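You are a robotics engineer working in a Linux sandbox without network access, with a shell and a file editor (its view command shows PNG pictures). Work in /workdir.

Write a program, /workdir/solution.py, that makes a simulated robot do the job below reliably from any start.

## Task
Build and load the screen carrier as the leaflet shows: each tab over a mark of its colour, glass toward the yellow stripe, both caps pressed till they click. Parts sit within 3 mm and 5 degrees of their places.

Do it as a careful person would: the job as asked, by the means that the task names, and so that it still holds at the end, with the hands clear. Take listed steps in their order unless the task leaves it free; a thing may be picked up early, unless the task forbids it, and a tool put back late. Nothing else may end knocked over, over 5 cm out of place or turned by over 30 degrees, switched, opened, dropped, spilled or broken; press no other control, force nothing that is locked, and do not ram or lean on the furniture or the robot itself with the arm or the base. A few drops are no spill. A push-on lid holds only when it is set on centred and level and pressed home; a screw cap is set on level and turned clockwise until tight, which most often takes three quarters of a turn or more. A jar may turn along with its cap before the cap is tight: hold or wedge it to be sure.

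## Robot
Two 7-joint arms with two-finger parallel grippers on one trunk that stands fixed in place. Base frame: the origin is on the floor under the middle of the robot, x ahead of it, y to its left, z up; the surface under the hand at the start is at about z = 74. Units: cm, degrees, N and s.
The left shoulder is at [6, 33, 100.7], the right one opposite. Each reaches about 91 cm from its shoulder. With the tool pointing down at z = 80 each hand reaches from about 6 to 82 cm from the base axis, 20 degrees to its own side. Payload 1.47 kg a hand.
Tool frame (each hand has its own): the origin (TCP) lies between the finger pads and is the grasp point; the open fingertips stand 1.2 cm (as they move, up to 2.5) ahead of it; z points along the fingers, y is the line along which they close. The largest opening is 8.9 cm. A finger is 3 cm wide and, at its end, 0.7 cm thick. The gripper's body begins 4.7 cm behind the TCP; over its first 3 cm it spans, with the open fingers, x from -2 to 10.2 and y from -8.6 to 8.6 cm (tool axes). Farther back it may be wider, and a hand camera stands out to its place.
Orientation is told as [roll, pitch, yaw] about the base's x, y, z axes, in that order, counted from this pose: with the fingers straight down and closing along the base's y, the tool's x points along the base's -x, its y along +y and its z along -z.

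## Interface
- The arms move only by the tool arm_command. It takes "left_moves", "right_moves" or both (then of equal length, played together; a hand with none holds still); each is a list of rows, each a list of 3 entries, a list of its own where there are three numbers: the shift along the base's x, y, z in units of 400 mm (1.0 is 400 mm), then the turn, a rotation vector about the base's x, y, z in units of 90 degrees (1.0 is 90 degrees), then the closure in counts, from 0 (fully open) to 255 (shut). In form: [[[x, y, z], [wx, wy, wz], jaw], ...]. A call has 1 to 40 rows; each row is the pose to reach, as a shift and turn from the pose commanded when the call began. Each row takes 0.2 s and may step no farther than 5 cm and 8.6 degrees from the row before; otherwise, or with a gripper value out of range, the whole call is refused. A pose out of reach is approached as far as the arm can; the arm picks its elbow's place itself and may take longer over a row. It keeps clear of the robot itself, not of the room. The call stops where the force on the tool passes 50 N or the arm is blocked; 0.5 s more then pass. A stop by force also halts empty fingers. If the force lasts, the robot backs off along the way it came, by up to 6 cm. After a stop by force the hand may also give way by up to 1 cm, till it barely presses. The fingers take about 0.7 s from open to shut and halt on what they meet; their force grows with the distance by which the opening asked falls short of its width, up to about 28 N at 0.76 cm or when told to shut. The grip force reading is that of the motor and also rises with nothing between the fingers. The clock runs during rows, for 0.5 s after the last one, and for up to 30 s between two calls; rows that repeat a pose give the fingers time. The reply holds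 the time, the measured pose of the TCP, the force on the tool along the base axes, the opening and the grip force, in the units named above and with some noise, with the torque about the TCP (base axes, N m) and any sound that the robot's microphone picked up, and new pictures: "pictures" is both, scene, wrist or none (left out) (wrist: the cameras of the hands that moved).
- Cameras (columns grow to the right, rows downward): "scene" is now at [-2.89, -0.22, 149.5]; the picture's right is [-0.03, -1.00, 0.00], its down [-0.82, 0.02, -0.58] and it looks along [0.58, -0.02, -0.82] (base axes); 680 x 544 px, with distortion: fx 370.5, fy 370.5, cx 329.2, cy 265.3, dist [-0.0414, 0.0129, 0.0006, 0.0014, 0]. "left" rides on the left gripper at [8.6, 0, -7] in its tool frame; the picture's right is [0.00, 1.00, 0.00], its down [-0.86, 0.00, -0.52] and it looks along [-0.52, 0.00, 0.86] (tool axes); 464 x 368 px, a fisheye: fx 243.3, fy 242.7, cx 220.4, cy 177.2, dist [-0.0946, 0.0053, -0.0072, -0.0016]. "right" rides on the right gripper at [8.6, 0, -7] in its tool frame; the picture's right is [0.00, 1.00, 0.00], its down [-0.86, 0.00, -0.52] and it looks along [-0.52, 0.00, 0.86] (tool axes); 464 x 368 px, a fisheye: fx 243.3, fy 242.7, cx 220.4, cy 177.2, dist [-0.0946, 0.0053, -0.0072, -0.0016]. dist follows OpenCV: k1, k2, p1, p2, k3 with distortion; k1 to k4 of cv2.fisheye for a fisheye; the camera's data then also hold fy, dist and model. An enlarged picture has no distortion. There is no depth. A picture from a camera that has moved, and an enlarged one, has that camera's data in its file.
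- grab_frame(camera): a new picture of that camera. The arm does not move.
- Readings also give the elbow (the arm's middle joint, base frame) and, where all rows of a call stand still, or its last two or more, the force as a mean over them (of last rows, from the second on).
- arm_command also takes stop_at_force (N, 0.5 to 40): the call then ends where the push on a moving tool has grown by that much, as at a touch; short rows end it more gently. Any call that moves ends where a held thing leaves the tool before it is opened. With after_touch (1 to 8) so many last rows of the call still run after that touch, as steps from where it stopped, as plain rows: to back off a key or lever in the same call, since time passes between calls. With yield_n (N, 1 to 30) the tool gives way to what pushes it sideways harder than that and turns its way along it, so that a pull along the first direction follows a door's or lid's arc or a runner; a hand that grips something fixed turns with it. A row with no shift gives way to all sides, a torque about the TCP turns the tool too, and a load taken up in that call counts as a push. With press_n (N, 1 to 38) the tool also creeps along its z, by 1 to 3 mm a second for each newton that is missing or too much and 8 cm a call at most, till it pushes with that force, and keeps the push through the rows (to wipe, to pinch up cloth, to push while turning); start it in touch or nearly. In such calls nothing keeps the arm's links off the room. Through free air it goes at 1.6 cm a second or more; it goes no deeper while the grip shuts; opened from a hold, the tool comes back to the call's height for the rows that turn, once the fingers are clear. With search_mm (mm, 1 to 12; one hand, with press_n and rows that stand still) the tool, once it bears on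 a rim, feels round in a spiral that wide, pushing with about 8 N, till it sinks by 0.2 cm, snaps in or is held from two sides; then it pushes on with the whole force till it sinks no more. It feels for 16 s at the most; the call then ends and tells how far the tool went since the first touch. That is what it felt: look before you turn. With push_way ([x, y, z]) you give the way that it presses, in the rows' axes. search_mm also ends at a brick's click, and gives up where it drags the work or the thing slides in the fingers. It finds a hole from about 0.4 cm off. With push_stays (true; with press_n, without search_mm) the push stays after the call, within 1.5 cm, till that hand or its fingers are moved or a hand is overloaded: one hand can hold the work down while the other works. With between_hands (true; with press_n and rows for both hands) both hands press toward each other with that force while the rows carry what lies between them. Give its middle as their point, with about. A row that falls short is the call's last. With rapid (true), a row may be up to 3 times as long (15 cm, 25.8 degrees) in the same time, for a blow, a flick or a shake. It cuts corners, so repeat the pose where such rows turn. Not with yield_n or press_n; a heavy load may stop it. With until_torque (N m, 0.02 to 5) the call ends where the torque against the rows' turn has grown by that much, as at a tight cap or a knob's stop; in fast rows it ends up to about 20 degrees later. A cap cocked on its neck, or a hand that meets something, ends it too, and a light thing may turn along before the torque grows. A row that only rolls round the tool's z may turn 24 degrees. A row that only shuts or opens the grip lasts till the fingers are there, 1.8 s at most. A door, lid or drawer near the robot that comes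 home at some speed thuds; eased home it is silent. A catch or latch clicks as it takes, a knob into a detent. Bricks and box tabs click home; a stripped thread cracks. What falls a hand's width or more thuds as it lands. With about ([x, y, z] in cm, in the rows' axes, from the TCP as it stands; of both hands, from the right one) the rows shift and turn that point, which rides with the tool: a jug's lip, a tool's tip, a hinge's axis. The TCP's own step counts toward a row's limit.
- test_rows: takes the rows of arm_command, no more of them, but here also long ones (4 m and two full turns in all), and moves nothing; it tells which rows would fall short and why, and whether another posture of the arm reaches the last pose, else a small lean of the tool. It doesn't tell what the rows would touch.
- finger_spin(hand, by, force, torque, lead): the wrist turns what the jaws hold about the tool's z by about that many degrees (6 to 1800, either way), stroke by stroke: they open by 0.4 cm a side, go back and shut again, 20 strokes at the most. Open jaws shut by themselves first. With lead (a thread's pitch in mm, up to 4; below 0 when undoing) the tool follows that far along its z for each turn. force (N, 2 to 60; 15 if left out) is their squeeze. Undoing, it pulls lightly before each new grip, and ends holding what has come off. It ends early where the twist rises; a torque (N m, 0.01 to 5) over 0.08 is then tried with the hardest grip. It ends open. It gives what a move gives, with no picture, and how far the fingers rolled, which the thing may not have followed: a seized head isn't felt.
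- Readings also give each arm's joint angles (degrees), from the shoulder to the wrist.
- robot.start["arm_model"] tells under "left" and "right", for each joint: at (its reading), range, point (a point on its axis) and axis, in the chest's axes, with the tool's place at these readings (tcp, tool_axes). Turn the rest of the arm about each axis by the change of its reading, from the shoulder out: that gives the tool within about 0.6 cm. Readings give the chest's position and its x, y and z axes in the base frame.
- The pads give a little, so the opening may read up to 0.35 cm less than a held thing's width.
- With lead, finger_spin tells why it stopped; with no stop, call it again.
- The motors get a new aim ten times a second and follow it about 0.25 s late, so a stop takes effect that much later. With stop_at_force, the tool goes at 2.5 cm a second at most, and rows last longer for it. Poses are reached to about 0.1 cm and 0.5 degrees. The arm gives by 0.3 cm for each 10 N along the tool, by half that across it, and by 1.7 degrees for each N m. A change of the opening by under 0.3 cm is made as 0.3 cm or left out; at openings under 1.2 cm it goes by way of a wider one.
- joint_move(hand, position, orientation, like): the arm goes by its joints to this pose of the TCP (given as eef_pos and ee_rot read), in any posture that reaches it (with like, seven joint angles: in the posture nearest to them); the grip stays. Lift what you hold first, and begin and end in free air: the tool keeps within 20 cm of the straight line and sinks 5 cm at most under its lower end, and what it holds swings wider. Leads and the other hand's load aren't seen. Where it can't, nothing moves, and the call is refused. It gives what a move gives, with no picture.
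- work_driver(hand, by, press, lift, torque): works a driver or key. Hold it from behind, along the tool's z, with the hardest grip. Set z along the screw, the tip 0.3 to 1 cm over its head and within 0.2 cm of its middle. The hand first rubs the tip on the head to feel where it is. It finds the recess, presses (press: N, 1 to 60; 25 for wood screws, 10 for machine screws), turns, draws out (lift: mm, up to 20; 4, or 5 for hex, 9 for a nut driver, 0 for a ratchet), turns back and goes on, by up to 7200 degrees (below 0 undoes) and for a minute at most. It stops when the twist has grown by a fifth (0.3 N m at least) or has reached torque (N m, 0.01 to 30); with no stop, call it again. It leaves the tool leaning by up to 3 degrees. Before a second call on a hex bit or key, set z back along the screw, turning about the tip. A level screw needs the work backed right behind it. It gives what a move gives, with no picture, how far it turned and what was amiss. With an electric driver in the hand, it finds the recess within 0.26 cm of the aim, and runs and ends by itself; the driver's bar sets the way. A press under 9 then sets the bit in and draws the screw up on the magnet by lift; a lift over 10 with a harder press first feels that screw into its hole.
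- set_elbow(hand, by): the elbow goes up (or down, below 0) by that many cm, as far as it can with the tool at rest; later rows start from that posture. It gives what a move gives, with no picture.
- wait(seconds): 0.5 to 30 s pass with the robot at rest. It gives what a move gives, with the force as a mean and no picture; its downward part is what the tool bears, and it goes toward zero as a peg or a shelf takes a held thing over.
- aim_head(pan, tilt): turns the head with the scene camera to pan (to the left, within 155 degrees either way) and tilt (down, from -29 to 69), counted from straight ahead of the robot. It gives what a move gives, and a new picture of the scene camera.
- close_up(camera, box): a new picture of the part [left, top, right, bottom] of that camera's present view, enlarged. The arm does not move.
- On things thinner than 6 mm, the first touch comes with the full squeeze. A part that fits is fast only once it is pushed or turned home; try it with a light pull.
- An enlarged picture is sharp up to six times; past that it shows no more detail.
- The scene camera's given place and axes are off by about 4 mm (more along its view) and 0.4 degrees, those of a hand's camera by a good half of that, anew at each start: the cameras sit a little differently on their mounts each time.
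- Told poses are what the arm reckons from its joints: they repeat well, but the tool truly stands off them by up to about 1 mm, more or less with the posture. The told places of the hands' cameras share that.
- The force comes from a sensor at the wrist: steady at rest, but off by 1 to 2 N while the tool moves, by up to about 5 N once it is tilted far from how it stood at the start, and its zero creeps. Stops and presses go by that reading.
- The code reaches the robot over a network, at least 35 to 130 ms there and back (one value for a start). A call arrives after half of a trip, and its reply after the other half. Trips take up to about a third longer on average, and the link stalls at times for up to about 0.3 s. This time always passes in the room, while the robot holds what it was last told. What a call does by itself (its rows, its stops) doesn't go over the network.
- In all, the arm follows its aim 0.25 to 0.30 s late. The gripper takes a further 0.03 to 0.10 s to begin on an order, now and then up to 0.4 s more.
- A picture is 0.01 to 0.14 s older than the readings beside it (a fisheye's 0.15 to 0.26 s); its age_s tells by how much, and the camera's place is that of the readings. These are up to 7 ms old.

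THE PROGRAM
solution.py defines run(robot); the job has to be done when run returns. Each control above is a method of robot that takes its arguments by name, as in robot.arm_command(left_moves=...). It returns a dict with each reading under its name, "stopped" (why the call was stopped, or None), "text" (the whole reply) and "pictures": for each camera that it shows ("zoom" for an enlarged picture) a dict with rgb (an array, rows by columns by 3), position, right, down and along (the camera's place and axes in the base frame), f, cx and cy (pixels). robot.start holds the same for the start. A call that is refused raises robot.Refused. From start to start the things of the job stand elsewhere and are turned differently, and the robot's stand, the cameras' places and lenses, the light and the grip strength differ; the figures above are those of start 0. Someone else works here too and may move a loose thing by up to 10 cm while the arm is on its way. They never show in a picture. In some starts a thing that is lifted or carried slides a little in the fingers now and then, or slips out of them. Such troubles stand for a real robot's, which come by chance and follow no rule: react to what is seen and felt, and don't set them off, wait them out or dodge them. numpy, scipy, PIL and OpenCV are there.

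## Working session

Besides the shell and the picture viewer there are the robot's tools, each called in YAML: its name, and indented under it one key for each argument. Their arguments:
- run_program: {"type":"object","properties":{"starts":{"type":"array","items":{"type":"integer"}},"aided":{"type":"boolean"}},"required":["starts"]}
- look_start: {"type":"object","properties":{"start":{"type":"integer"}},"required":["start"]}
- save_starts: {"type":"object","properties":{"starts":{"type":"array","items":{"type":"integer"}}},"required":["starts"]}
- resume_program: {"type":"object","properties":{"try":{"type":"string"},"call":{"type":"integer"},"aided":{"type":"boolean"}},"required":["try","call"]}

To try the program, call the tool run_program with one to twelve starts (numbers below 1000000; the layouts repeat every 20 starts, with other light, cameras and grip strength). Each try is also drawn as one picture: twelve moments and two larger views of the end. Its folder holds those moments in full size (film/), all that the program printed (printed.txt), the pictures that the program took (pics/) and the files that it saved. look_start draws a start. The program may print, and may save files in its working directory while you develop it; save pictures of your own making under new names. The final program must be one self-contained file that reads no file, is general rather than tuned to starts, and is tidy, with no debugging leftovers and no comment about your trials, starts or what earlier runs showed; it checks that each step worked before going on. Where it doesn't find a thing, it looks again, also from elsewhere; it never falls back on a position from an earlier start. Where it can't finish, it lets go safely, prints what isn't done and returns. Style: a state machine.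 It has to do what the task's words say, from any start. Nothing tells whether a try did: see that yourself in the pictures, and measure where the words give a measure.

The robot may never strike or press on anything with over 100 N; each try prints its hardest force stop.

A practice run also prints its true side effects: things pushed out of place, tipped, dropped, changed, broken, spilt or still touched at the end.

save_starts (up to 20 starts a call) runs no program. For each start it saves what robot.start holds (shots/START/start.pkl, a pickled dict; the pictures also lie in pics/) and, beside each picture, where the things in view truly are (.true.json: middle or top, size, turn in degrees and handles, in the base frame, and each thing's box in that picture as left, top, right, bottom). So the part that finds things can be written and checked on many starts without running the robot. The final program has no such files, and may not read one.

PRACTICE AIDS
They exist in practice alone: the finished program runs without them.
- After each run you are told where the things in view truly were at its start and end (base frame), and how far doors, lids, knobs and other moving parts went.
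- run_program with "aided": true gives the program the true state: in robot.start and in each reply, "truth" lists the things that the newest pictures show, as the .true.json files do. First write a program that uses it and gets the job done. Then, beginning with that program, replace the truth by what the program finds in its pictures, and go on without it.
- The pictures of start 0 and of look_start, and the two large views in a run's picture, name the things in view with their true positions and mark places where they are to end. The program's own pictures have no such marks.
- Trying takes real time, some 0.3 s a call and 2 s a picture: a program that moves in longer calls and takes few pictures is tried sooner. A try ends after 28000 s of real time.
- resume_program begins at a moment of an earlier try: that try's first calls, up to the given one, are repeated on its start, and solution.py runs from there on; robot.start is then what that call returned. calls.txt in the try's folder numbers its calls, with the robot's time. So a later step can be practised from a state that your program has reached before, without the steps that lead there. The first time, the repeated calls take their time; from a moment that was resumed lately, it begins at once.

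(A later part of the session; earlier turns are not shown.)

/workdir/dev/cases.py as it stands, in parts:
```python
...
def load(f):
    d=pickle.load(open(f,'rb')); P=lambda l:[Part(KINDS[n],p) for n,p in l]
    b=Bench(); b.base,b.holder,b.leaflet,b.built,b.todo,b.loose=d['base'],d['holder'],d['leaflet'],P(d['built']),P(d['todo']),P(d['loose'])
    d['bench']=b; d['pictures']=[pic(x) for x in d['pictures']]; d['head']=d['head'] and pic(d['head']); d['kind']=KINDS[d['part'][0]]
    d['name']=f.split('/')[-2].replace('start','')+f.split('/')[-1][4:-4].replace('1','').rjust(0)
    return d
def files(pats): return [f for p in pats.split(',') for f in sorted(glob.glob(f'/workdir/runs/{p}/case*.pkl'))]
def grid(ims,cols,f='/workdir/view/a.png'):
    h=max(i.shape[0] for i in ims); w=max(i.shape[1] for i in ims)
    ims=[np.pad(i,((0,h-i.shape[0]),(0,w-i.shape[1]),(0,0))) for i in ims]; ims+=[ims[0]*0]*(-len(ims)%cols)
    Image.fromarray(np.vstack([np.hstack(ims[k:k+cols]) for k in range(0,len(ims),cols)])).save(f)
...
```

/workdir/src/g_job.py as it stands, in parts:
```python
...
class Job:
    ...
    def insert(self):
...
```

```bash
cd /workdir && cat src/g_job.py dev/tail.py; cat dev/cases.py dev/brief.sh dev/mod.py build.sh
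```

```text
# ---------------------------------------------------------------- the job

VIEW_HEIGHT = TABLE + 15.2
NUDGES = [(0.0, 0.0), (0.0, 0.0), (0.2, 0.0), (-0.2, 0.0), (0.0, 0.2), (0.0, -0.2), (0.4, 0.0), (-0.4, 0.0)]


class Job:
    """The state machine. Each state is a method that returns the state to go on with."""

    def __init__(self, robot):
        self.link = Link(robot)
        self.arms = {hand: Arm(self.link, hand) for hand in SHOULDERS}
        self.bench = Bench()
        self.scene_correction = np.eye(4)
        self.arm = self.part = self.seat = self.plan = self.lean = self.held = self.way = None
        self.slide = self.drag = np.zeros(3)
        self.failures = Counter()

    def run(self):
        state = self.find_base
        while state:
            try:
                state = state()
            except Dropped:
                state = self.recover
            except (Trouble, self.link.robot.Refused) as trouble:
                state = self.give_up(trouble)

    def again(self, state, reason, limit=4):
        """Goes back to a state, unless the same thing has gone wrong too often in this step."""
        self.failures[reason] += 1
        if self.failures[reason] > limit:
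            raise Trouble(reason)
        return state

    def use(self, hand):
        for arm in self.arms.values():
            if arm.hand != hand:
                arm.park()
        self.arm = self.arms[hand]

    # ------------------------------------------------------------ looking over the table

    def overview(self):
        """An enlarged picture of the table from the head, with both arms out of the way."""
        for arm in self.arms.values():
            arm.park(self.hang() if arm is self.arm else FINGERTIP)
        view = Picture(self.link.call("aim_head", pan=0.0, tilt=48.0)["pictures"]["scene"])
        corners = view.project([(30, 62, TABLE), (30, -62, TABLE), (105, 0, TABLE + 6)])
        (left, top), (right, bottom) = np.clip([corners.min(0), corners.max(0)], 0, view.rgb.shape[1::-1])
        cuts = np.linspace(left + 4, right - 4, 4)
        boxes = [[int(start - 4), int(top), int(end + 4), int(bottom)] for start, end in zip(cuts, cuts[1:])]
        picture = stitched([self.link.call("close_up", camera="scene", box=each)["pictures"]["zoom"] for each in boxes])
        picture.pose = picture.pose @ self.scene_correction
        return picture

    def views(self):
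        """Pictures of the table: from the head, then from each hand at several places."""
        yield self.overview()
        if self.held is None:
            for hand, shoulder in SHOULDERS.items():
                self.use(hand)
                for x, y in ((70, 0.9), (62, 1.5), (45, 1.2), (45, 0.3), (66, 0.2)):
                    place = np.array([x, y * shoulder[1], TABLE + 24])
                    tool = frame(*place, bearing(place - shoulder) + 180, 20.0) @ DOWN
                    self.arm.travel(within_reach(hand, tool), opening=FULL_OPENING)
                    yield self.arm.look()

    def look_round(self, place):
        """Pictures of a place on the table from four sides."""
        place = np.array([*place[:2], TABLE + 3.0])
        self.use(min(SHOULDERS, key=lambda hand: np.linalg.norm(SHOULDERS[hand] - place)))
        arm, pictures = self.arm, []
        for side in (45, 135, 225, 315):
            eye = place + 15.0 * direction(bearing(place - SHOULDERS[arm.hand]) + side) + (0.0, 0.0, 25.0)
            arm.travel(plan_view(arm.hand, eye, place, arm.pose, self.bench.obstacles()), 6.0, FULL_OPENING)
            pictures.append(arm.look())
        return pictures

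    def find_base(self):
        for picture in self.views():
            if self.bench.find_base(picture, frame(*TABLE_MIDDLE), (30, 45), range(0, 360, 3)):
                return self.calibrate if not self.bench.built and self.held is None else self.align
        raise Trouble("the base is not to be seen")

    def calibrate(self):
        """Each hand sees the base from three sides, which tells how the cameras sit on their mounts."""
        bench = self.bench
        for hand, shoulder in SHOULDERS.items():
            self.use(hand)
            sights = []
            for roll in (90, 180, 270):
                tool = frame(*bench.base[:2, 3], VIEW_HEIGHT, bearing(bench.base[:3, 3] - shoulder) + roll)
                self.arm.travel(within_reach(hand, tool @ frame(x=3.0) @ DOWN, 63.0), opening=FULL_OPENING)
                sights.append(look_for(self.arm.look(), BASE.patches, BASE.edges, bench.base, 3.0, range(-4, 5),
                                       (0.5, 0.5, 0.3, 2.0, 0.5, 0.5)))
            solution = all(sights) and hand_eye([sight.matches for sight in sights], levelled(sights[-1].pose, TABLE))
            if not solution:
                return self.again(self.find_base, "the hands do not see the base where it should be")
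            bench.base, correction = solution
            self.arm.camera_correction = self.arm.camera_correction @ correction
        return self.arrange

    def arrange(self):
        """Lines the head's camera up with the hands, and decides whether the base must come nearer."""
        bench, picture = self.bench, self.overview()
        seen = look_for(picture, BASE.patches, BASE.edges, bench.base, 3.5, range(-3, 4), FROM_AFAR, 0.3)
        if not seen:
            return self.again(self.find_base, "the head does not see the base where it should be")
        correction = inverse(picture.pose) @ bench.base @ inverse(seen.pose) @ picture.pose
        self.scene_correction, picture.pose = self.scene_correction @ correction, picture.pose @ correction
        bench.take_stock(picture)
        self.drag = plan_drag(bench.holder, bench.screens()) if bench.screens() else np.zeros(3)
        parts = [Part(part.kind, shifted(part.pose, self.drag * part.kind.is_screen)) for part in bench.loose]
        self.slide = plan_slide(picture, bench.base, parts, bench.todo)
        return self.slide_base if self.slide.any() else self.choose

    def slide_base(self):
        """Hooks the base's far edge with both fingers and draws it nearer."""
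        bench = self.bench
        hand, hooks = plan_hook(bench.base, self.slide, bench.obstacles()[1:])
        self.use(hand)
        arm, goal = self.arm, shifted(bench.base, self.slide)
        arm.travel(within_reach(hand, raised(hooks[0], 3.0)), opening=HOOK_OPENING)
        if not arm.feel(hooks[0], force=5.0):
            slack = -1.3 * unit(self.slide)
            arm.feel(*(pose for hook in hooks[1:] for pose in (hook, shifted(hook, slack))), force=20.0)
        arm.move(shifted(arm.pose, (0.8, 0.0, 0.3)), within_reach(hand, shifted(arm.pose, (0.8, 0.0, 3.0))))
        arm.travel(self.view_from(frame(*goal[:3, 3], heading(arm.aim @ DOWN)) @ DOWN), opening=FULL_OPENING)
        if not bench.find_base(arm.look(), goal, 12.0, range(-20, 21, 2)):
            return self.again(self.find_base, "the base is lost from sight")
        if distance(bench.base, goal) > 2.0:
            return self.again(self.arrange, "the base does not come nearer")
        return self.choose

    def survey(self):
        """Looks for the parts that the next step needs."""
        kind = self.bench.todo[0].kind
        for picture in self.views():
            self.bench.take_stock(picture)
            if self.bench.missing(kind) <= 0:
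                return self.choose
        self.bench.vacant.clear()
        return self.again(self.survey, f"a {kind.name} is not to be seen", 1)

    # ------------------------------------------------------------ taking a part

    def choose(self):
        """Picks the part, the hand and the grip for the leaflet's next step."""
        bench = self.bench
        if not bench.todo:
            return self.finish
        self.seat, kind = bench.todo[0], bench.todo[0].kind
        if self.drag.any():
            self.part, self.plan = plan_drag_grip(bench.screens())
        elif bench.missing(kind) > 0:
            return self.survey
        else:
            parts = [part for part in bench.loose if part.kind is kind]
            seats = [Part(kind, bench.base @ step.pose) for step in bench.todo if step.kind is kind]
            obstacles = bench.obstacles() if kind in (BAR, CAP) else ()
            self.part, _, self.plan = plan_kind(parts, seats, obstacles, bench.standing_screens())[0]
        if self.plan.cost >= IMPOSSIBLE:
            raise Trouble(f"a {kind.name} is out of reach")
        self.use(self.plan.hand)
        return self.find_screen if self.part.kind.is_screen else self.find_part

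    def view_from(self, tool):
        return within_reach(self.arm.hand, raised(tool, max(0.0, VIEW_HEIGHT - tool[2, 3])))

    def beside(self, tool):
        """A screen is seen from beside its plane, where its tab shows its face."""
        aside = tool[:3, 1] * np.sign(tool[:3, 1] @ (SHOULDERS[self.arm.hand] - tool[:3, 3]))
        return shifted(tool, 6 * aside - 3 * tool[:3, 0])

    def find_part(self):
        self.arm.travel(self.view_from(self.part.pose @ self.plan.grip), opening=FULL_OPENING)
        self.lean = np.zeros(3)
        if self.bench.follow_part(self.arm.look(), self.part):
            return self.grasp
        self.bench.forget(self.part)
        return self.again(self.survey, f"the {self.part.kind.name} is not where it was seen", 6)

    def find_screen(self):
        view = self.view_from(self.beside(self.part.pose @ self.plan.grip))
        self.arm.travel(view, opening=self.part.kind.openings[0])
        self.lean = self.bench.follow_screen(self.arm.look(), self.part)
        if self.lean is not None:
            return self.grasp
        self.bench.find_holder(self.overview())
        return self.again(self.choose, f"the {self.part.kind.name} is not where it was seen")

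    def grasp(self):
        arm, kind = self.arm, self.part.kind
        tool = self.part.pose @ self.plan.grip
        above = within_reach(arm.hand, raised(shifted(tool, self.lean), self.plan.depth + 1.0))
        arm.grip(kind.openings[0])
        arm.travel(above)
        arm.settle(above)
        blocked = arm.feel(shifted(tool, self.lean), force=6.0)
        if not blocked:
            arm.grip(0.0, by=-self.lean)
        if blocked or abs(arm.opening - kind.size[1] + 0.04) > 0.2:
            arm.grip(kind.openings[0])
            arm.move(above)
            return self.again(self.choose, f"the fingers miss the {kind.name}")
        if self.drag.any():
            return self.drag_holder
        x, _, z, _, pitch, _ = unframe(inverse(arm.pose) @ tool)
        self.held = frame(x, 0.0, z, pitch=pitch) @ inverse(self.plan.seat_grip)
        arm.move(within_reach(arm.hand, raised(arm.aim, 2.0)), pace=0.7, rest=0)
        return self.align

    def drag_holder(self):
        """Draws the holder nearer by its nearest screen, so that the farthest comes within reach."""
        arm, start = self.arm, self.arm.pose
        arm.feel(shifted(arm.aim, self.drag), force=14.0, pace=0.4)
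        moved = (arm.pose - start)[:3, 3] * (1, 1, 0)
        arm.grip(self.part.kind.openings[0], by=(arm.pose - arm.aim)[:3, 3])
        arm.move(raised(arm.aim, 5.0), pace=1.0, rest=0)
        self.bench.place_holder(shifted(self.bench.holder, moved))
        self.drag = np.zeros(3)
        return self.choose

    # ------------------------------------------------------------ setting it in

    def hang(self):
        """How far the fingers or their load reach below the tool point."""
        if self.held is None:
            return FINGERTIP
        length, _, height = self.seat.kind.size
        corners = carry(self.arm.pose @ self.held, [(side * length / 2, 0, -height) for side in (-1, 1)])
        return max(FINGERTIP, self.arm.pose[2, 3] - corners[:, 2].min())

    def align(self):
        """Holds the part over its seat, and sees both in one picture."""
        arm, bench, kind = self.arm, self.bench, self.seat.kind
        height = kind.entry + HOVER + {CAP: 2.0, RAIL: 5.0 * bench.panels_lean}.get(kind, 0.0)
        view = raised(bench.base @ self.seat.pose @ inverse(self.held), height)
        if kind is BAR:
            view = shifted(view, 3.5 * view[:3, 1])
        arm.travel(within_reach(arm.hand, view), self.hang())
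        if arm.opening < kind.size[1] - 0.2:
            raise Dropped
        picture = arm.look()
        self.held = see_load(picture, kind, arm.pose, self.held)
        picture = picture.behind(boxes_of([Part(kind, arm.pose @ self.held)]))
        if not bench.follow_base(picture, bench.base):
            return self.again(self.find_base, "the carrier is not where it was seen")
        self.way = bench.way_in(picture, self.seat)
        return self.insert

    def insert(self):
        arm, kind, target = self.arm, self.seat.kind, self.way[-1]
        reason = f"the {kind.name} does not go in"
        nudge = target[:3, :2] @ NUDGES[self.failures[reason]]
        above, *way, home = [shifted(pose, nudge) @ inverse(self.held) for pose in self.way]
        self.link.sounds.clear()
        arm.move(above, pace=1.5)
        arm.settle(above)
        arm.feel(*way, raised(home, -0.3), force=10.0)
        self.short = (arm.pose - home)[2, 3]
        if kind is CAP and self.short < 2.0:
            return self.press
        if self.short < 0.2 + 0.3 * kind.entry:
            return self.release
        arm.move(raised(arm.aim, (above - arm.aim)[2, 3]), pace=1.0)
        return self.again(self.align, reason, len(NUDGES) - 1)

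    def press(self):
        """Feels the cap onto its pin if it has landed on the rim, and pushes it down till it clicks."""
        arm = self.arm
        if self.short > 0.4:
            arm.move(arm.aim, press_n=10.0, search_mm=4.0, push_way=[0.0, 0.0, -1.0])
        for _ in range(8):
            if "snap" in self.link.sounds or arm.force[2] > 42.0 or arm.move(raised(arm.aim, -0.5), pace=0.25, rest=0):
                break
        arm.move(raised(arm.aim, (arm.pose - arm.aim)[2, 3]), pace=0.5, rest=0)
        if "snap" in self.link.sounds:
            return self.release
        arm.move(raised(arm.aim, 2.0), pace=1.0)
        return self.again(self.align, "the cap does not click")

    def release(self):
        arm, kind, u = self.arm, self.seat.kind, self.seat.pose[0, 3]
        beside_rail = kind.is_screen and abs(u) > SLOTS[-2] + 1.0
        away = -0.2 * np.sign(u) * beside_rail * self.bench.base[:3, 0]
        arm.grip(kind.openings[1], by=(arm.pose - arm.aim)[:3, 3] + away)
        self.held = None
        arm.move(within_reach(arm.hand, raised(arm.aim, kind.depth + 1.0)), pace=1.0, rest=0)
        return self.check

    def check(self):
        """Sees from above that the part sits in its place."""
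        arm, bench, kind = self.arm, self.bench, self.seat.kind
        view = raised(arm.aim, 3.0)
        arm.travel(self.view_from(self.beside(view) if kind.is_screen else view))
        arm.grip(FULL_OPENING)
        if not bench.sits(arm.look(), self.seat):
            print("DOUBT", kind.name)
        bench.loose.remove(self.part)
        bench.todo.remove(self.seat)
        bench.built.append(self.seat)
        self.failures.clear()
        return self.choose

    # ------------------------------------------------------------ mishaps and the end

    def recover(self):
        """After a part has left the fingers, it is looked for again, first where it came from."""
        self.last_seen, self.held = self.arm.pose @ self.held, None
        self.pictures = self.look_round(self.last_seen[:3, 3])
        self.head = self.overview()
        raise Trouble(f"the {self.seat.kind.name} slips from the fingers")

    def give_up(self, trouble):
        print(f"Stopped because {trouble}. Not done:", ", ".join(step.kind.name for step in self.bench.todo))

    def finish(self):
        for arm in self.arms.values():
            arm.park()
        print("The carrier is built and loaded.")


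def run(robot):
    Job(robot).run()

STATES_DEV = "find_base calibrate survey choose find_part find_screen grasp align insert press release check finish slide_base slide_holder arrange recover drag_holder press_top lift inspect put_back".split()

# ======================= development logging
import sys as _sys, time as _time, os as _os, pickle as _pickle
_LOG = open("log.txt", "w")
_S = {"n": 0, "pic": 0, "job": None, "truth": None, "k": 0}
def L(*a):
    _LOG.write(" ".join(str(x) for x in a) + "\n"); _LOG.flush()
def F(v, n=2):
    return "[" + " ".join(f"{x:.{n}f}" for x in np.ravel(v)) + "]"
_call = Link.call
def call(self, control, **a):
    try: r = _call(self, control, **a)
    except self.robot.Refused as e:
        L("    REFUSED", control, str(e)[:300]); raise
    _S["n"] += 1
    if r.get("pictures"): _S["pic"] = _S["n"]
    hand = next((h for h in SHOULDERS if f"{h}_moves" in a), None)
    if hand:
        g = lambda k: r[f"{hand}_{k}"]
        extra = {k: v for k, v in a.items() if not k.endswith("_moves")}
        snd = [l for l in r["text"].split("\n") if any(w in l.lower() for w in ("sound", "click", "thud", "heard", "micro", "search", "felt", "touch", "sank"))]
        L(f"    #{_S['n']} t{r['time']:.0f} {hand[0]} n{len(a[hand+'_moves'])}", F(g("eef_pos")), F(g("ee_rot"), 1), "F", F(g("wrist_force"), 1), "M", F(g("moment")), "o", g("opening"), ("J" + F(g("joint angles"), 0)) if len(a[hand+'_moves']) > 9 or "out of reach" in r["text"] else "", "OOR" * ("out of reach" in r["text"]), extra or "", (r["stopped"] or "").replace("stopped in ","").replace("the force on the tool","force")[:70], snd or "")
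    elif control not in ("grab_frame", "close_up"):
        L(f"    #{_S['n']} {control}", a, r.get("stopped") or "", *([f"t{r['time']:.0f}", F(r[a['hand']+'_eef_pos']), "J" + F(r[a['hand']+'_joint angles'], 0)] if "hand" in a else []))
    if r.get("pictures") and r.get("truth"):
        _S["truth"] = r["truth"]; _S.setdefault("all", {})[_S["n"]] = r["truth"]
        j = _S["job"]
        if j.held is not None and j.arm is not None:
            k = j.seat.kind; p = j.arm.pose @ j.held
            t = truth_near(k, p)
            if t: L("      held truth: rel", F(t[0]), "yaw", f"{t[1]:.1f}", "tilt", t[2])
    return r
Link.call = call
_NAMES = {"base": ("carrier base", 90, -0.8), "side panel": ("ribbed", 270, 3.3), "cross rail": ("notched", 0, 0.7), "keeper bar": ("keeper", 90, 0.5), "cap": ("cap", 0, 0.85), "screen holder": ("screen holder", 0, -1.1)}
for _c, _h in TAB_HEIGHTS.items(): _NAMES[f"{_c} screen"] = (_c, 180, (7.4 - _h) / 2)
def truth_near(kind, pose):
    name, dyaw, dz = _NAMES[kind.name]
    c = carry(pose, (0, 0, -dz))
    T = [t for t in _S["truth"] or [] if name in t["name"]]
    if not T: return None
    t = min(T, key=lambda t: np.linalg.norm(t["centre"] - c))
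    return pose[:3, :3].T @ (t["centre"] - c), (t["yaw"] + dyaw - heading(pose) + 90) % 180 - 90, t["tilt"]
_KINDS = [BASE, HOLDER, PANEL, RAIL, BAR, CAP, *SCREENS.values()]
_fit = fit
def fit(picture, edges, guess, freedom, reach=0.4, **kw):
    r = _fit(picture, edges, guess, freedom, reach, **kw)
    if _S.get("quiet"): return r
    kind = next((k for k in _KINDS if k.edges is edges), None)
    t = kind and truth_near(kind, r.pose)
    _S["k"] += 1
    L(f"      fit{_S['k']} pic{_S['pic']} {kind.name if kind else 'group'} sup {r.support:.2f} of {r.matches.expected} moved", F(unframe(inverse(guess) @ r.pose)), "at", F(unframe(r.pose)[:4]), f"truth {F(t[0])} {t[1]:.1f} tilt {t[2]}" if t else "")
    _pickle.dump(dict(pic=_S["pic"], cam=picture.pose, focal=picture.focal, centre=picture.centre, fisheye=picture.fisheye, blockers=list(picture.blockers), edges=edges, guess=guess, pose=r.pose, freedom=freedom, reach=reach, shape=picture.rgb.shape), _FITS); _FITS.flush()
    return r
_FITS = open("fits.pkl", "wb")
_see_load = see_load
def see_load(picture, kind, tool, held):
    _S["quiet"] = True; r = _see_load(picture, kind, tool, held); _S["quiet"] = False
    t = truth_near(kind, tool @ r)
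    L("      load moved", F(unframe(inverse(held) @ r)), f"truth {F(t[0])} {t[1]:.1f} tilt {t[2]}" if t else "")
    return r
_see_panel = Bench.see_panel
def see_panel(self, picture, seat):
    _S["quiet"] = True; r = _see_panel(self, picture, seat); _S["quiet"] = False
    t = truth_near(PANEL, r.pose)
    L(f"      panel sup {r.support:.2f} of {r.matches.expected} off", F(unframe(inverse(self.base @ seat.pose) @ r.pose)[:2]), f"truth {F(t[0])} tilt {t[2]}" if t else "")
    return r
Bench.see_panel = see_panel
_search = search
def search(picture, patches, centre, *a, **kw):
    t0 = _time.process_time()
    r = _search(picture, patches, centre, *a, **kw)
    kind = next((k for k in _KINDS if k.patches is patches), None)
    L(f"      search pic{_S['pic']} {kind.name if kind else 'group'} {_time.process_time()-t0:.1f}s", *[f"{s:.2f}{F(unframe(p)[[0,1,3]],1)}" for s, p in r])
    return r
def _wrap_state(name):
    f = getattr(Job, name)
    def g(self):
        _S["job"] = self
        L(name, self.bench.todo[0].kind.name if self.bench.todo else "", f"step {len(self.bench.built)}")
        r = f(self)
        if name == "choose" and self.plan is not None: L("      plan", self.plan.hand, f"{self.plan.cost:.1f}", F(unframe(self.plan.grip @ DOWN), 1), F(unframe(self.plan.seat_grip @ DOWN), 1))
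        if name == "calibrate": L("      cameras", *[F(unframe(a.camera_correction)) for a in self.arms.values()], F(unframe(self.bench.base)))
        if name == 'arrange': L('      slide', F(self.slide), 'drag', F(self.drag))
        if name == "insert": L("      short", f"{self.short:.2f}")
        return r
    setattr(Job, name, g)
import inspect as _inspect
for _n in STATES_DEV:
    if hasattr(Job, _n): _wrap_state(_n)
_again = Job.again
def again(self, state, reason, *a, **k):
    L("!! AGAIN", reason); print("again:", len(self.bench.built), reason)
    return _again(self, state, reason, *a, **k)
Job.again = again


# ---- injected drops
DROP_STEPS = lambda rng: [int(rng.choice([4, 5, 6, 7, 8, 9, 10]))]
_travel, _init = Arm.travel, Job.__init__
def init(self, robot):
    _init(self, robot)
    _S["rng"] = np.random.default_rng(int(abs(sum(robot.start["left_eef_pos"]) * 1000 + sum(robot.start["right_eef_pos"]) * 37)) + int(robot.start["pictures"]["scene"]["rgb"][::9, ::9].sum()))
    _S["drops"] = list(DROP_STEPS(_S["rng"])); L("drops", _S["drops"])
Job.__init__ = init
def travel(self, tool, hang=FINGERTIP, opening=None):
    j = _S["job"]
    if j is not None and j.held is not None and self is j.arm and self.jaw == SHUT and len(j.bench.built) in _S["drops"] and distance(tool, self.pose) > 5:
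        _S["drops"].remove(len(j.bench.built))
        height = CLEAR_HEIGHT + hang
        way = [within_reach(self.hand, raised(end, max(0.0, height - end[2, 3]))) for end in (self.aim, tool)] + [tool]
        poses = [within_reach(self.hand, p, STRETCH + 0.3) for p in self.steps(way, 3.0)]
        k = int(_S["rng"].integers(3, max(4, min(len(poses) - 2, 22))))
        rows = []
        for i, p in enumerate(poses[:k + 2]):
            turn = Rotation.from_matrix(p[:3, :3] @ self.aim[:3, :3].T).as_rotvec(degrees=True)
            rows.append([((p[:3, 3] - self.aim[:3, 3]) / 40).tolist(), (turn / 90).tolist(), SHUT if i < k else int(255 * (1 - (self.opening + 1.0) / 8.89))])
        L("INJECT drop at row", k, "of", len(poses)); print("inject", len(j.bench.built), k, len(poses))
        self.link.call("arm_command", **{f"{self.hand}_moves": rows})
        self.jaw, self.aim = rows[-1][2], self.pose
        raise Dropped
    return _travel(self, tool, hang, opening)
Arm.travel = travel
def _plain(p): return dict(rgb=p.rgb.astype(np.uint8), focal=p.focal, centre=p.centre, fisheye=p.fisheye, pose=p.pose, blockers=list(p.blockers))
def dump_case(j, pictures, head=None):
    b = j.bench; P = lambda parts: [(p.kind.name, p.pose) for p in parts]
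    _S["case"] = _S.get("case", 0) + 1
    _pickle.dump(dict(pictures=[_plain(p) for p in pictures], head=head and _plain(head), base=b.base, holder=b.holder, leaflet=b.leaflet, built=P(b.built), todo=P(b.todo),
                      loose=P([p for p in b.loose if p is not j.part]), part=P([j.part])[0], seat=P([j.seat])[0], last_seen=j.last_seen, truth=dict(_S["all"])), open(f"case{_S['case']}.pkl", "wb"))
_give_up = Job.give_up
def give_up(self, trouble):
    if hasattr(self, "pictures"): dump_case(self, self.pictures, self.head)
    L("GIVE UP", trouble)
    return _give_up(self, trouble)
Job.give_up = give_up
import sys,glob,pickle; sys.path.insert(0,'/workdir/dev')
from mod import *
from PIL import Image
KINDS={k.name:k for k in [BASE,HOLDER,PANEL,RAIL,BAR,CAP,*SCREENS.values()]}
def pic(d):
    p=Picture.__new__(Picture); p.__dict__.update(d); p.rgb=p.rgb.astype(np.float32); p.tints={}; return p
def load(f):
    d=pickle.load(open(f,'rb')); P=lambda l:[Part(KINDS[n],p) for n,p in l]
    b=Bench(); b.base,b.holder,b.leaflet,b.built,b.todo,b.loose=d['base'],d['holder'],d['leaflet'],P(d['built']),P(d['todo']),P(d['loose'])
    d['bench']=b; d['pictures']=[pic(x) for x in d['pictures']]; d['head']=d['head'] and pic(d['head']); d['kind']=KINDS[d['part'][0]]
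    d['name']=f.split('/')[-2].replace('start','')+f.split('/')[-1][4:-4].replace('1','').rjust(0)
    return d
def files(pats): return [f for p in pats.split(',') for f in sorted(glob.glob(f'/workdir/runs/{p}/case*.pkl'))]
def grid(ims,cols,f='/workdir/view/a.png'):
    h=max(i.shape[0] for i in ims); w=max(i.shape[1] for i in ims)
    ims=[np.pad(i,((0,h-i.shape[0]),(0,w-i.shape[1]),(0,0))) for i in ims]; ims+=[ims[0]*0]*(-len(ims)%cols)
    Image.fromarray(np.vstack([np.hstack(ims[k:k+cols]) for k in range(0,len(ims),cols)])).save(f)
if __name__=='__main__':
    ims=[]; which=[int(k) for k in sys.argv[2].split(',')]
    for f in files(sys.argv[1]):
        d=load(f)
        for k in which:
            im=d['pictures'][k].rgb.astype(np.uint8)[:300].copy(); cv2.putText(im,d['name'],(4,16),0,.6,(255,0,255),2); ims.append(im)
    grid(ims,4)
#!/bin/bash
# brief.sh RUNDIR-prefix [from-regex] [to-regex]: compact log
f=$(ls -d /workdir/runs/$1* | head -1)/log.txt
awk -v a="${2:-.}" -v b="${3:-ZZZZ}" '$0~a{p=1} p&&$0~b{exit} p' $f | sed 's/ M \[[^]]*\]//; s/stop_at_force/saf/; s/(\(left\|right\) hand)//; s/force changed.*/STOP/; s/-0\.00/0/g; s/0\.00/0/g' | cut -c1-170
import glob
exec(''.join(open(f).read() for f in sorted(glob.glob('/workdir/src/[a-f]_*.py'))))
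#!/bin/bash
cd /workdir
cat src/[a-z]_*.py > solution.py
[ "$1" = final ] || cat dev/tail.py >> solution.py
python -m py_compile solution.py && rm -rf __pycache__ && wc -l solution.py
```

```bash
cd /workdir && python dev/cases.py '021_start*' 0,2 && python -c "
from PIL import Image; print(Image.open('view/a.png').size)"; ls runs | tail -30
```

```text
(1856, 1500)
018_start12
018_start16
018_start3
018_start4
018_start7
019_start10
019_start4
019_start7
020_start0
020_start1
020_start11
020_start13
020_start15
020_start2
020_start5
020_start6
020_start8
020_start9
021_start0
021_start1
021_start13
021_start15
021_start17
021_start18
021_start19
021_start2
021_start5
021_start6
021_start8
021_start9
```

View /workdir/view/a.png

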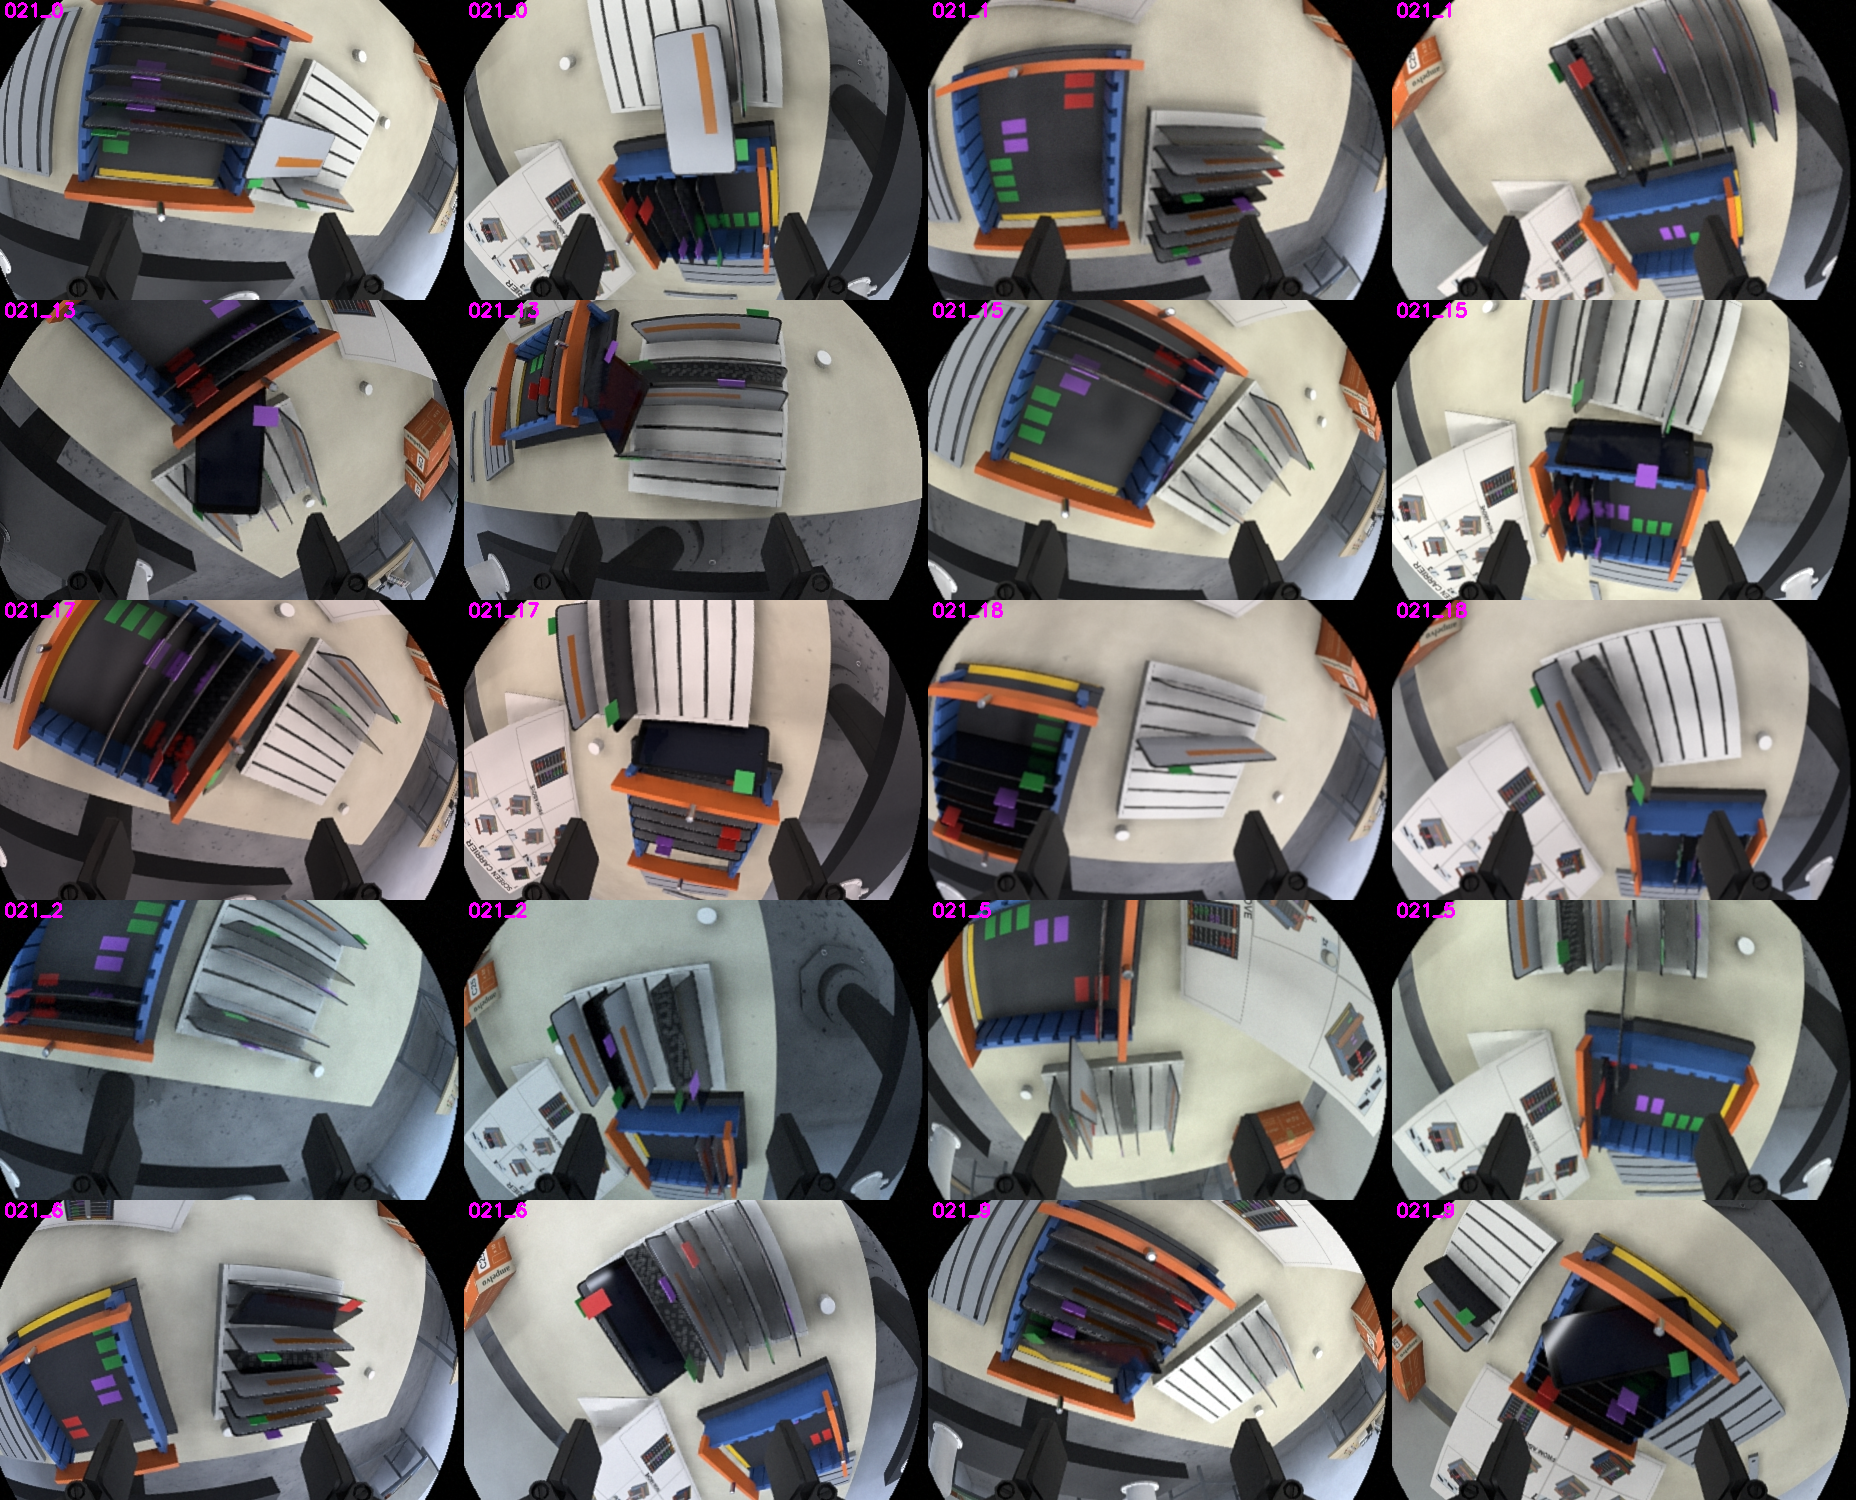

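```bash
cd /workdir && cp -r src backup/src_ctx5 && python - <<'E'
import pickle,json,glob,numpy as np
s=pickle.load(open('shots/0/start.pkl','rb')) if glob.glob('shots/0/start.pkl') else None
am=s['arm_model']['left']
print({k:v for k,v in am.items() if k!='joints'} if isinstance(am,dict) else '')
for j in (am['joints'] if isinstance(am,dict) else am): print(j)
for n in range(0,20,3):
    f=glob.glob(f'shots/{n}/pics/*scene*.true.json') or glob.glob(f'shots/{n}/*scene*.true.json')
    T=json.load(open(f[0])); T=T if isinstance(T,list) else T['things']
    if n==0: print([ (t['name'],t['size']) for t in T if 'screen' not in t['name'] or 'holder' in t['name']])
    R=[t for t in T if 'holder' in t['name'] and 'screen' not in t['name'] or 'rack' in t['name']]
    P=[t for t in T if 'ribbed' in t['name'] or 'notched' in t['name']]
    if R: print(n,R[0]['centre'],R[0]['yaw'],np.mean([p['centre'] for p in P],0).round(2),[p['yaw'] for p in P])
E
```

```text
{'at': [27.62, -4.77, 2.74, 109.04, 0.24, 75.67, -149.7], 'range': [[-175.0, 175.0], [-116.0, 118.0], [-175.0, 175.0], [-3.0, 181.0], [-175.0, 175.0], [-95.0, 178.0], [-175.0, 175.0]], 'point': [[6.0, 33.0, 0.0], [6.0, 33.0, 0.0], [3.84, 34.13, 29.2], [8.36, 31.48, 29.63], [38.65, 13.75, 28.7], [38.65, 13.75, 28.7], [45.22, 9.91, 19.01]], 'axis': [[0.0, 0.0, -1.0], [0.4636, 0.8861, 0.0], [0.0736, -0.0385, -0.9965], [0.5052, 0.863, 0.004], [-0.8369, 0.4888, 0.2466], [0.5043, 0.8635, -0.0001], [-0.0008, 0.0006, 1.0]], 'slides': [False, False, False, False, False, False, False], 'tcp': [45.23, 9.91, 4.03], 'tool_axes': [[-1.0, -0.0003, -0.0008], [-0.0003, 1.0, -0.0006], [0.0008, -0.0006, -1.0]]}Traceback (most recent call last):
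  File "<stdin>", line 5, in <module>
KeyError: 'joints'
```

```bash
cd /workdir && python - <<'E'
import sys; sys.path.insert(0,'dev')
from cases import *
ims=[]
for n,k,b in (('021_start0',2,(170,10,300,190)),('021_start17',2,(160,100,330,220)),('021_start6',2,(100,50,250,210)),('021_start15',2,(150,100,320,210))):
    d=load(files(n)[0]); im=d['pictures'][k].rgb.astype(np.uint8)[b[1]:b[3],b[0]:b[2]]
    ims.append(cv2.resize(im,None,fx=2.5,fy=2.5,interpolation=cv2.INTER_CUBIC))
grid(ims,4)
E
```

```text
(no output)
```

View /workdir/view/a.png

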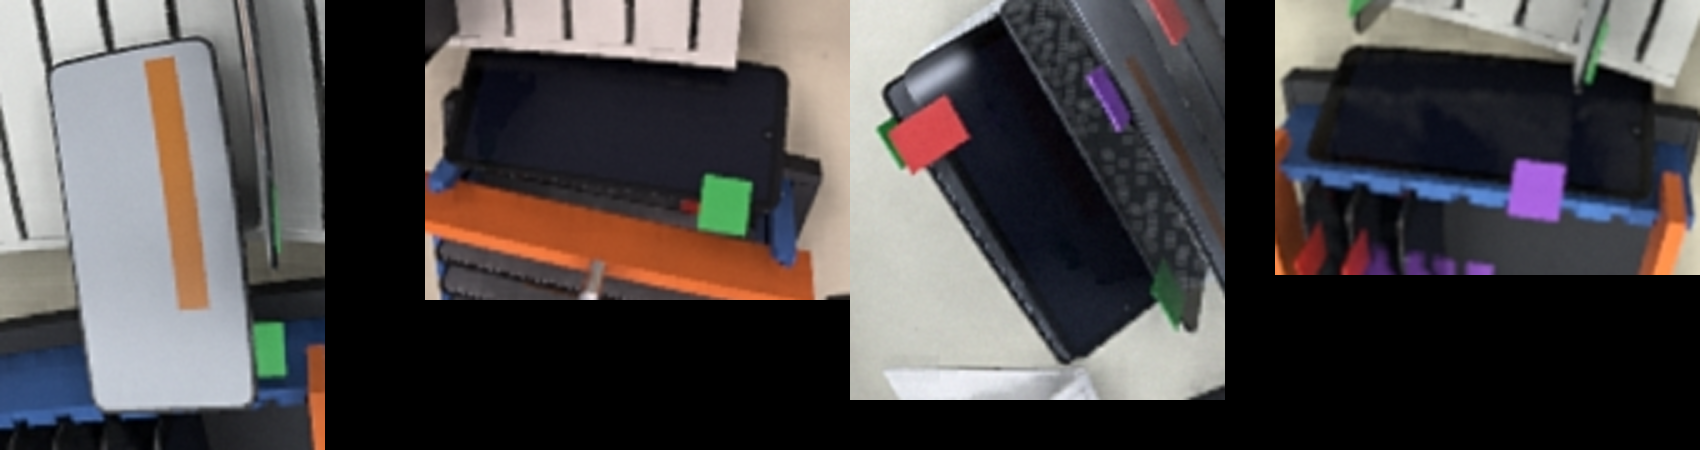

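```bash
cd /workdir && python - <<'E'
import pickle,json,glob,numpy as np
for n in range(0,20,3):
    f=glob.glob(f'shots/{n}/**/*scene*.true.json',recursive=True)
    T=json.load(open(f[0])); T=T if isinstance(T,list) else T[list(T)[0]]
    if n==0: print([ (t['name'],t['size']) for t in T if 'screen' not in t['name'] or 'holder' in t['name']])
    R=[t for t in T if 'holder' in t['name'] and 'screen' not in t['name'] or 'rack' in t['name']]
    P=[t for t in T if 'ribbed' in t['name'] or 'notched' in t['name']]
    if R: print(n,R[0]['centre'],R[0]['yaw'],np.mean([p['centre'] for p in P],0).round(2),[p['yaw'] for p in P])
E
```

```text
Traceback (most recent call last):
  File "<stdin>", line 5, in <module>
TypeError: 'float' object is not iterable
```

```bash
cd /workdir && python - <<'E'
import pickle,json,glob,numpy as np
for n in range(0,20,3):
    f=glob.glob(f'shots/{n}/**/*scene*.true.json',recursive=True)
    T=json.load(open(f[0])); T=[v for v in T.values() if isinstance(v,list)][0]
    if n==0: print([ (t['name'],t['size']) for t in T if 'screen' not in t['name'] or 'holder' in t['name']])
    R=[t for t in T if 'holder' in t['name'] and 'screen' not in t['name'] or 'rack' in t['name']]
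    P=[t for t in T if 'ribbed' in t['name'] or 'notched' in t['name']]
    if R: print(n,R[0]['centre'],R[0]['yaw'],np.mean([p['centre'] for p in P],0).round(2),[p['yaw'] for p in P])
E
```

```text
[('carrier base', [21.0, 22.8, 1.6]), ('ribbed side panel', [1.1, 21.2, 6.6]), ('notched cross rail', [20.0, 0.8, 5.6]), ('ribbed side panel', [1.1, 21.2, 6.6]), ('notched cross rail', [20.0, 0.8, 5.6]), ('keeper bar', [2.4, 22.0, 1.0]), ('locking cap', [2.2, 2.2, 1.7]), ('locking cap', [2.2, 2.2, 1.7]), ('slotted screen holder', [18.0, 21.5, 2.2])]
3 [57.2, 11.1, 74.7] -95.0 [57.25 10.95 77.55] [-95.0, -5.0, -95.0, -5.0]
6 [49.9, 15.9, 74.7] -88.0 [49.95 15.75 77.55] [-88.0, 2.0, -88.0, 2.0]
12 [71.4, 36.1, 74.7] -92.0 [71.35 35.95 77.55] [-92.0, -2.0, -92.0, -2.0]
15 [55.4, 26.6, 74.7] -96.0 [55.38 26.48 77.55] [-96.0, -6.0, -96.0, -6.0]
```

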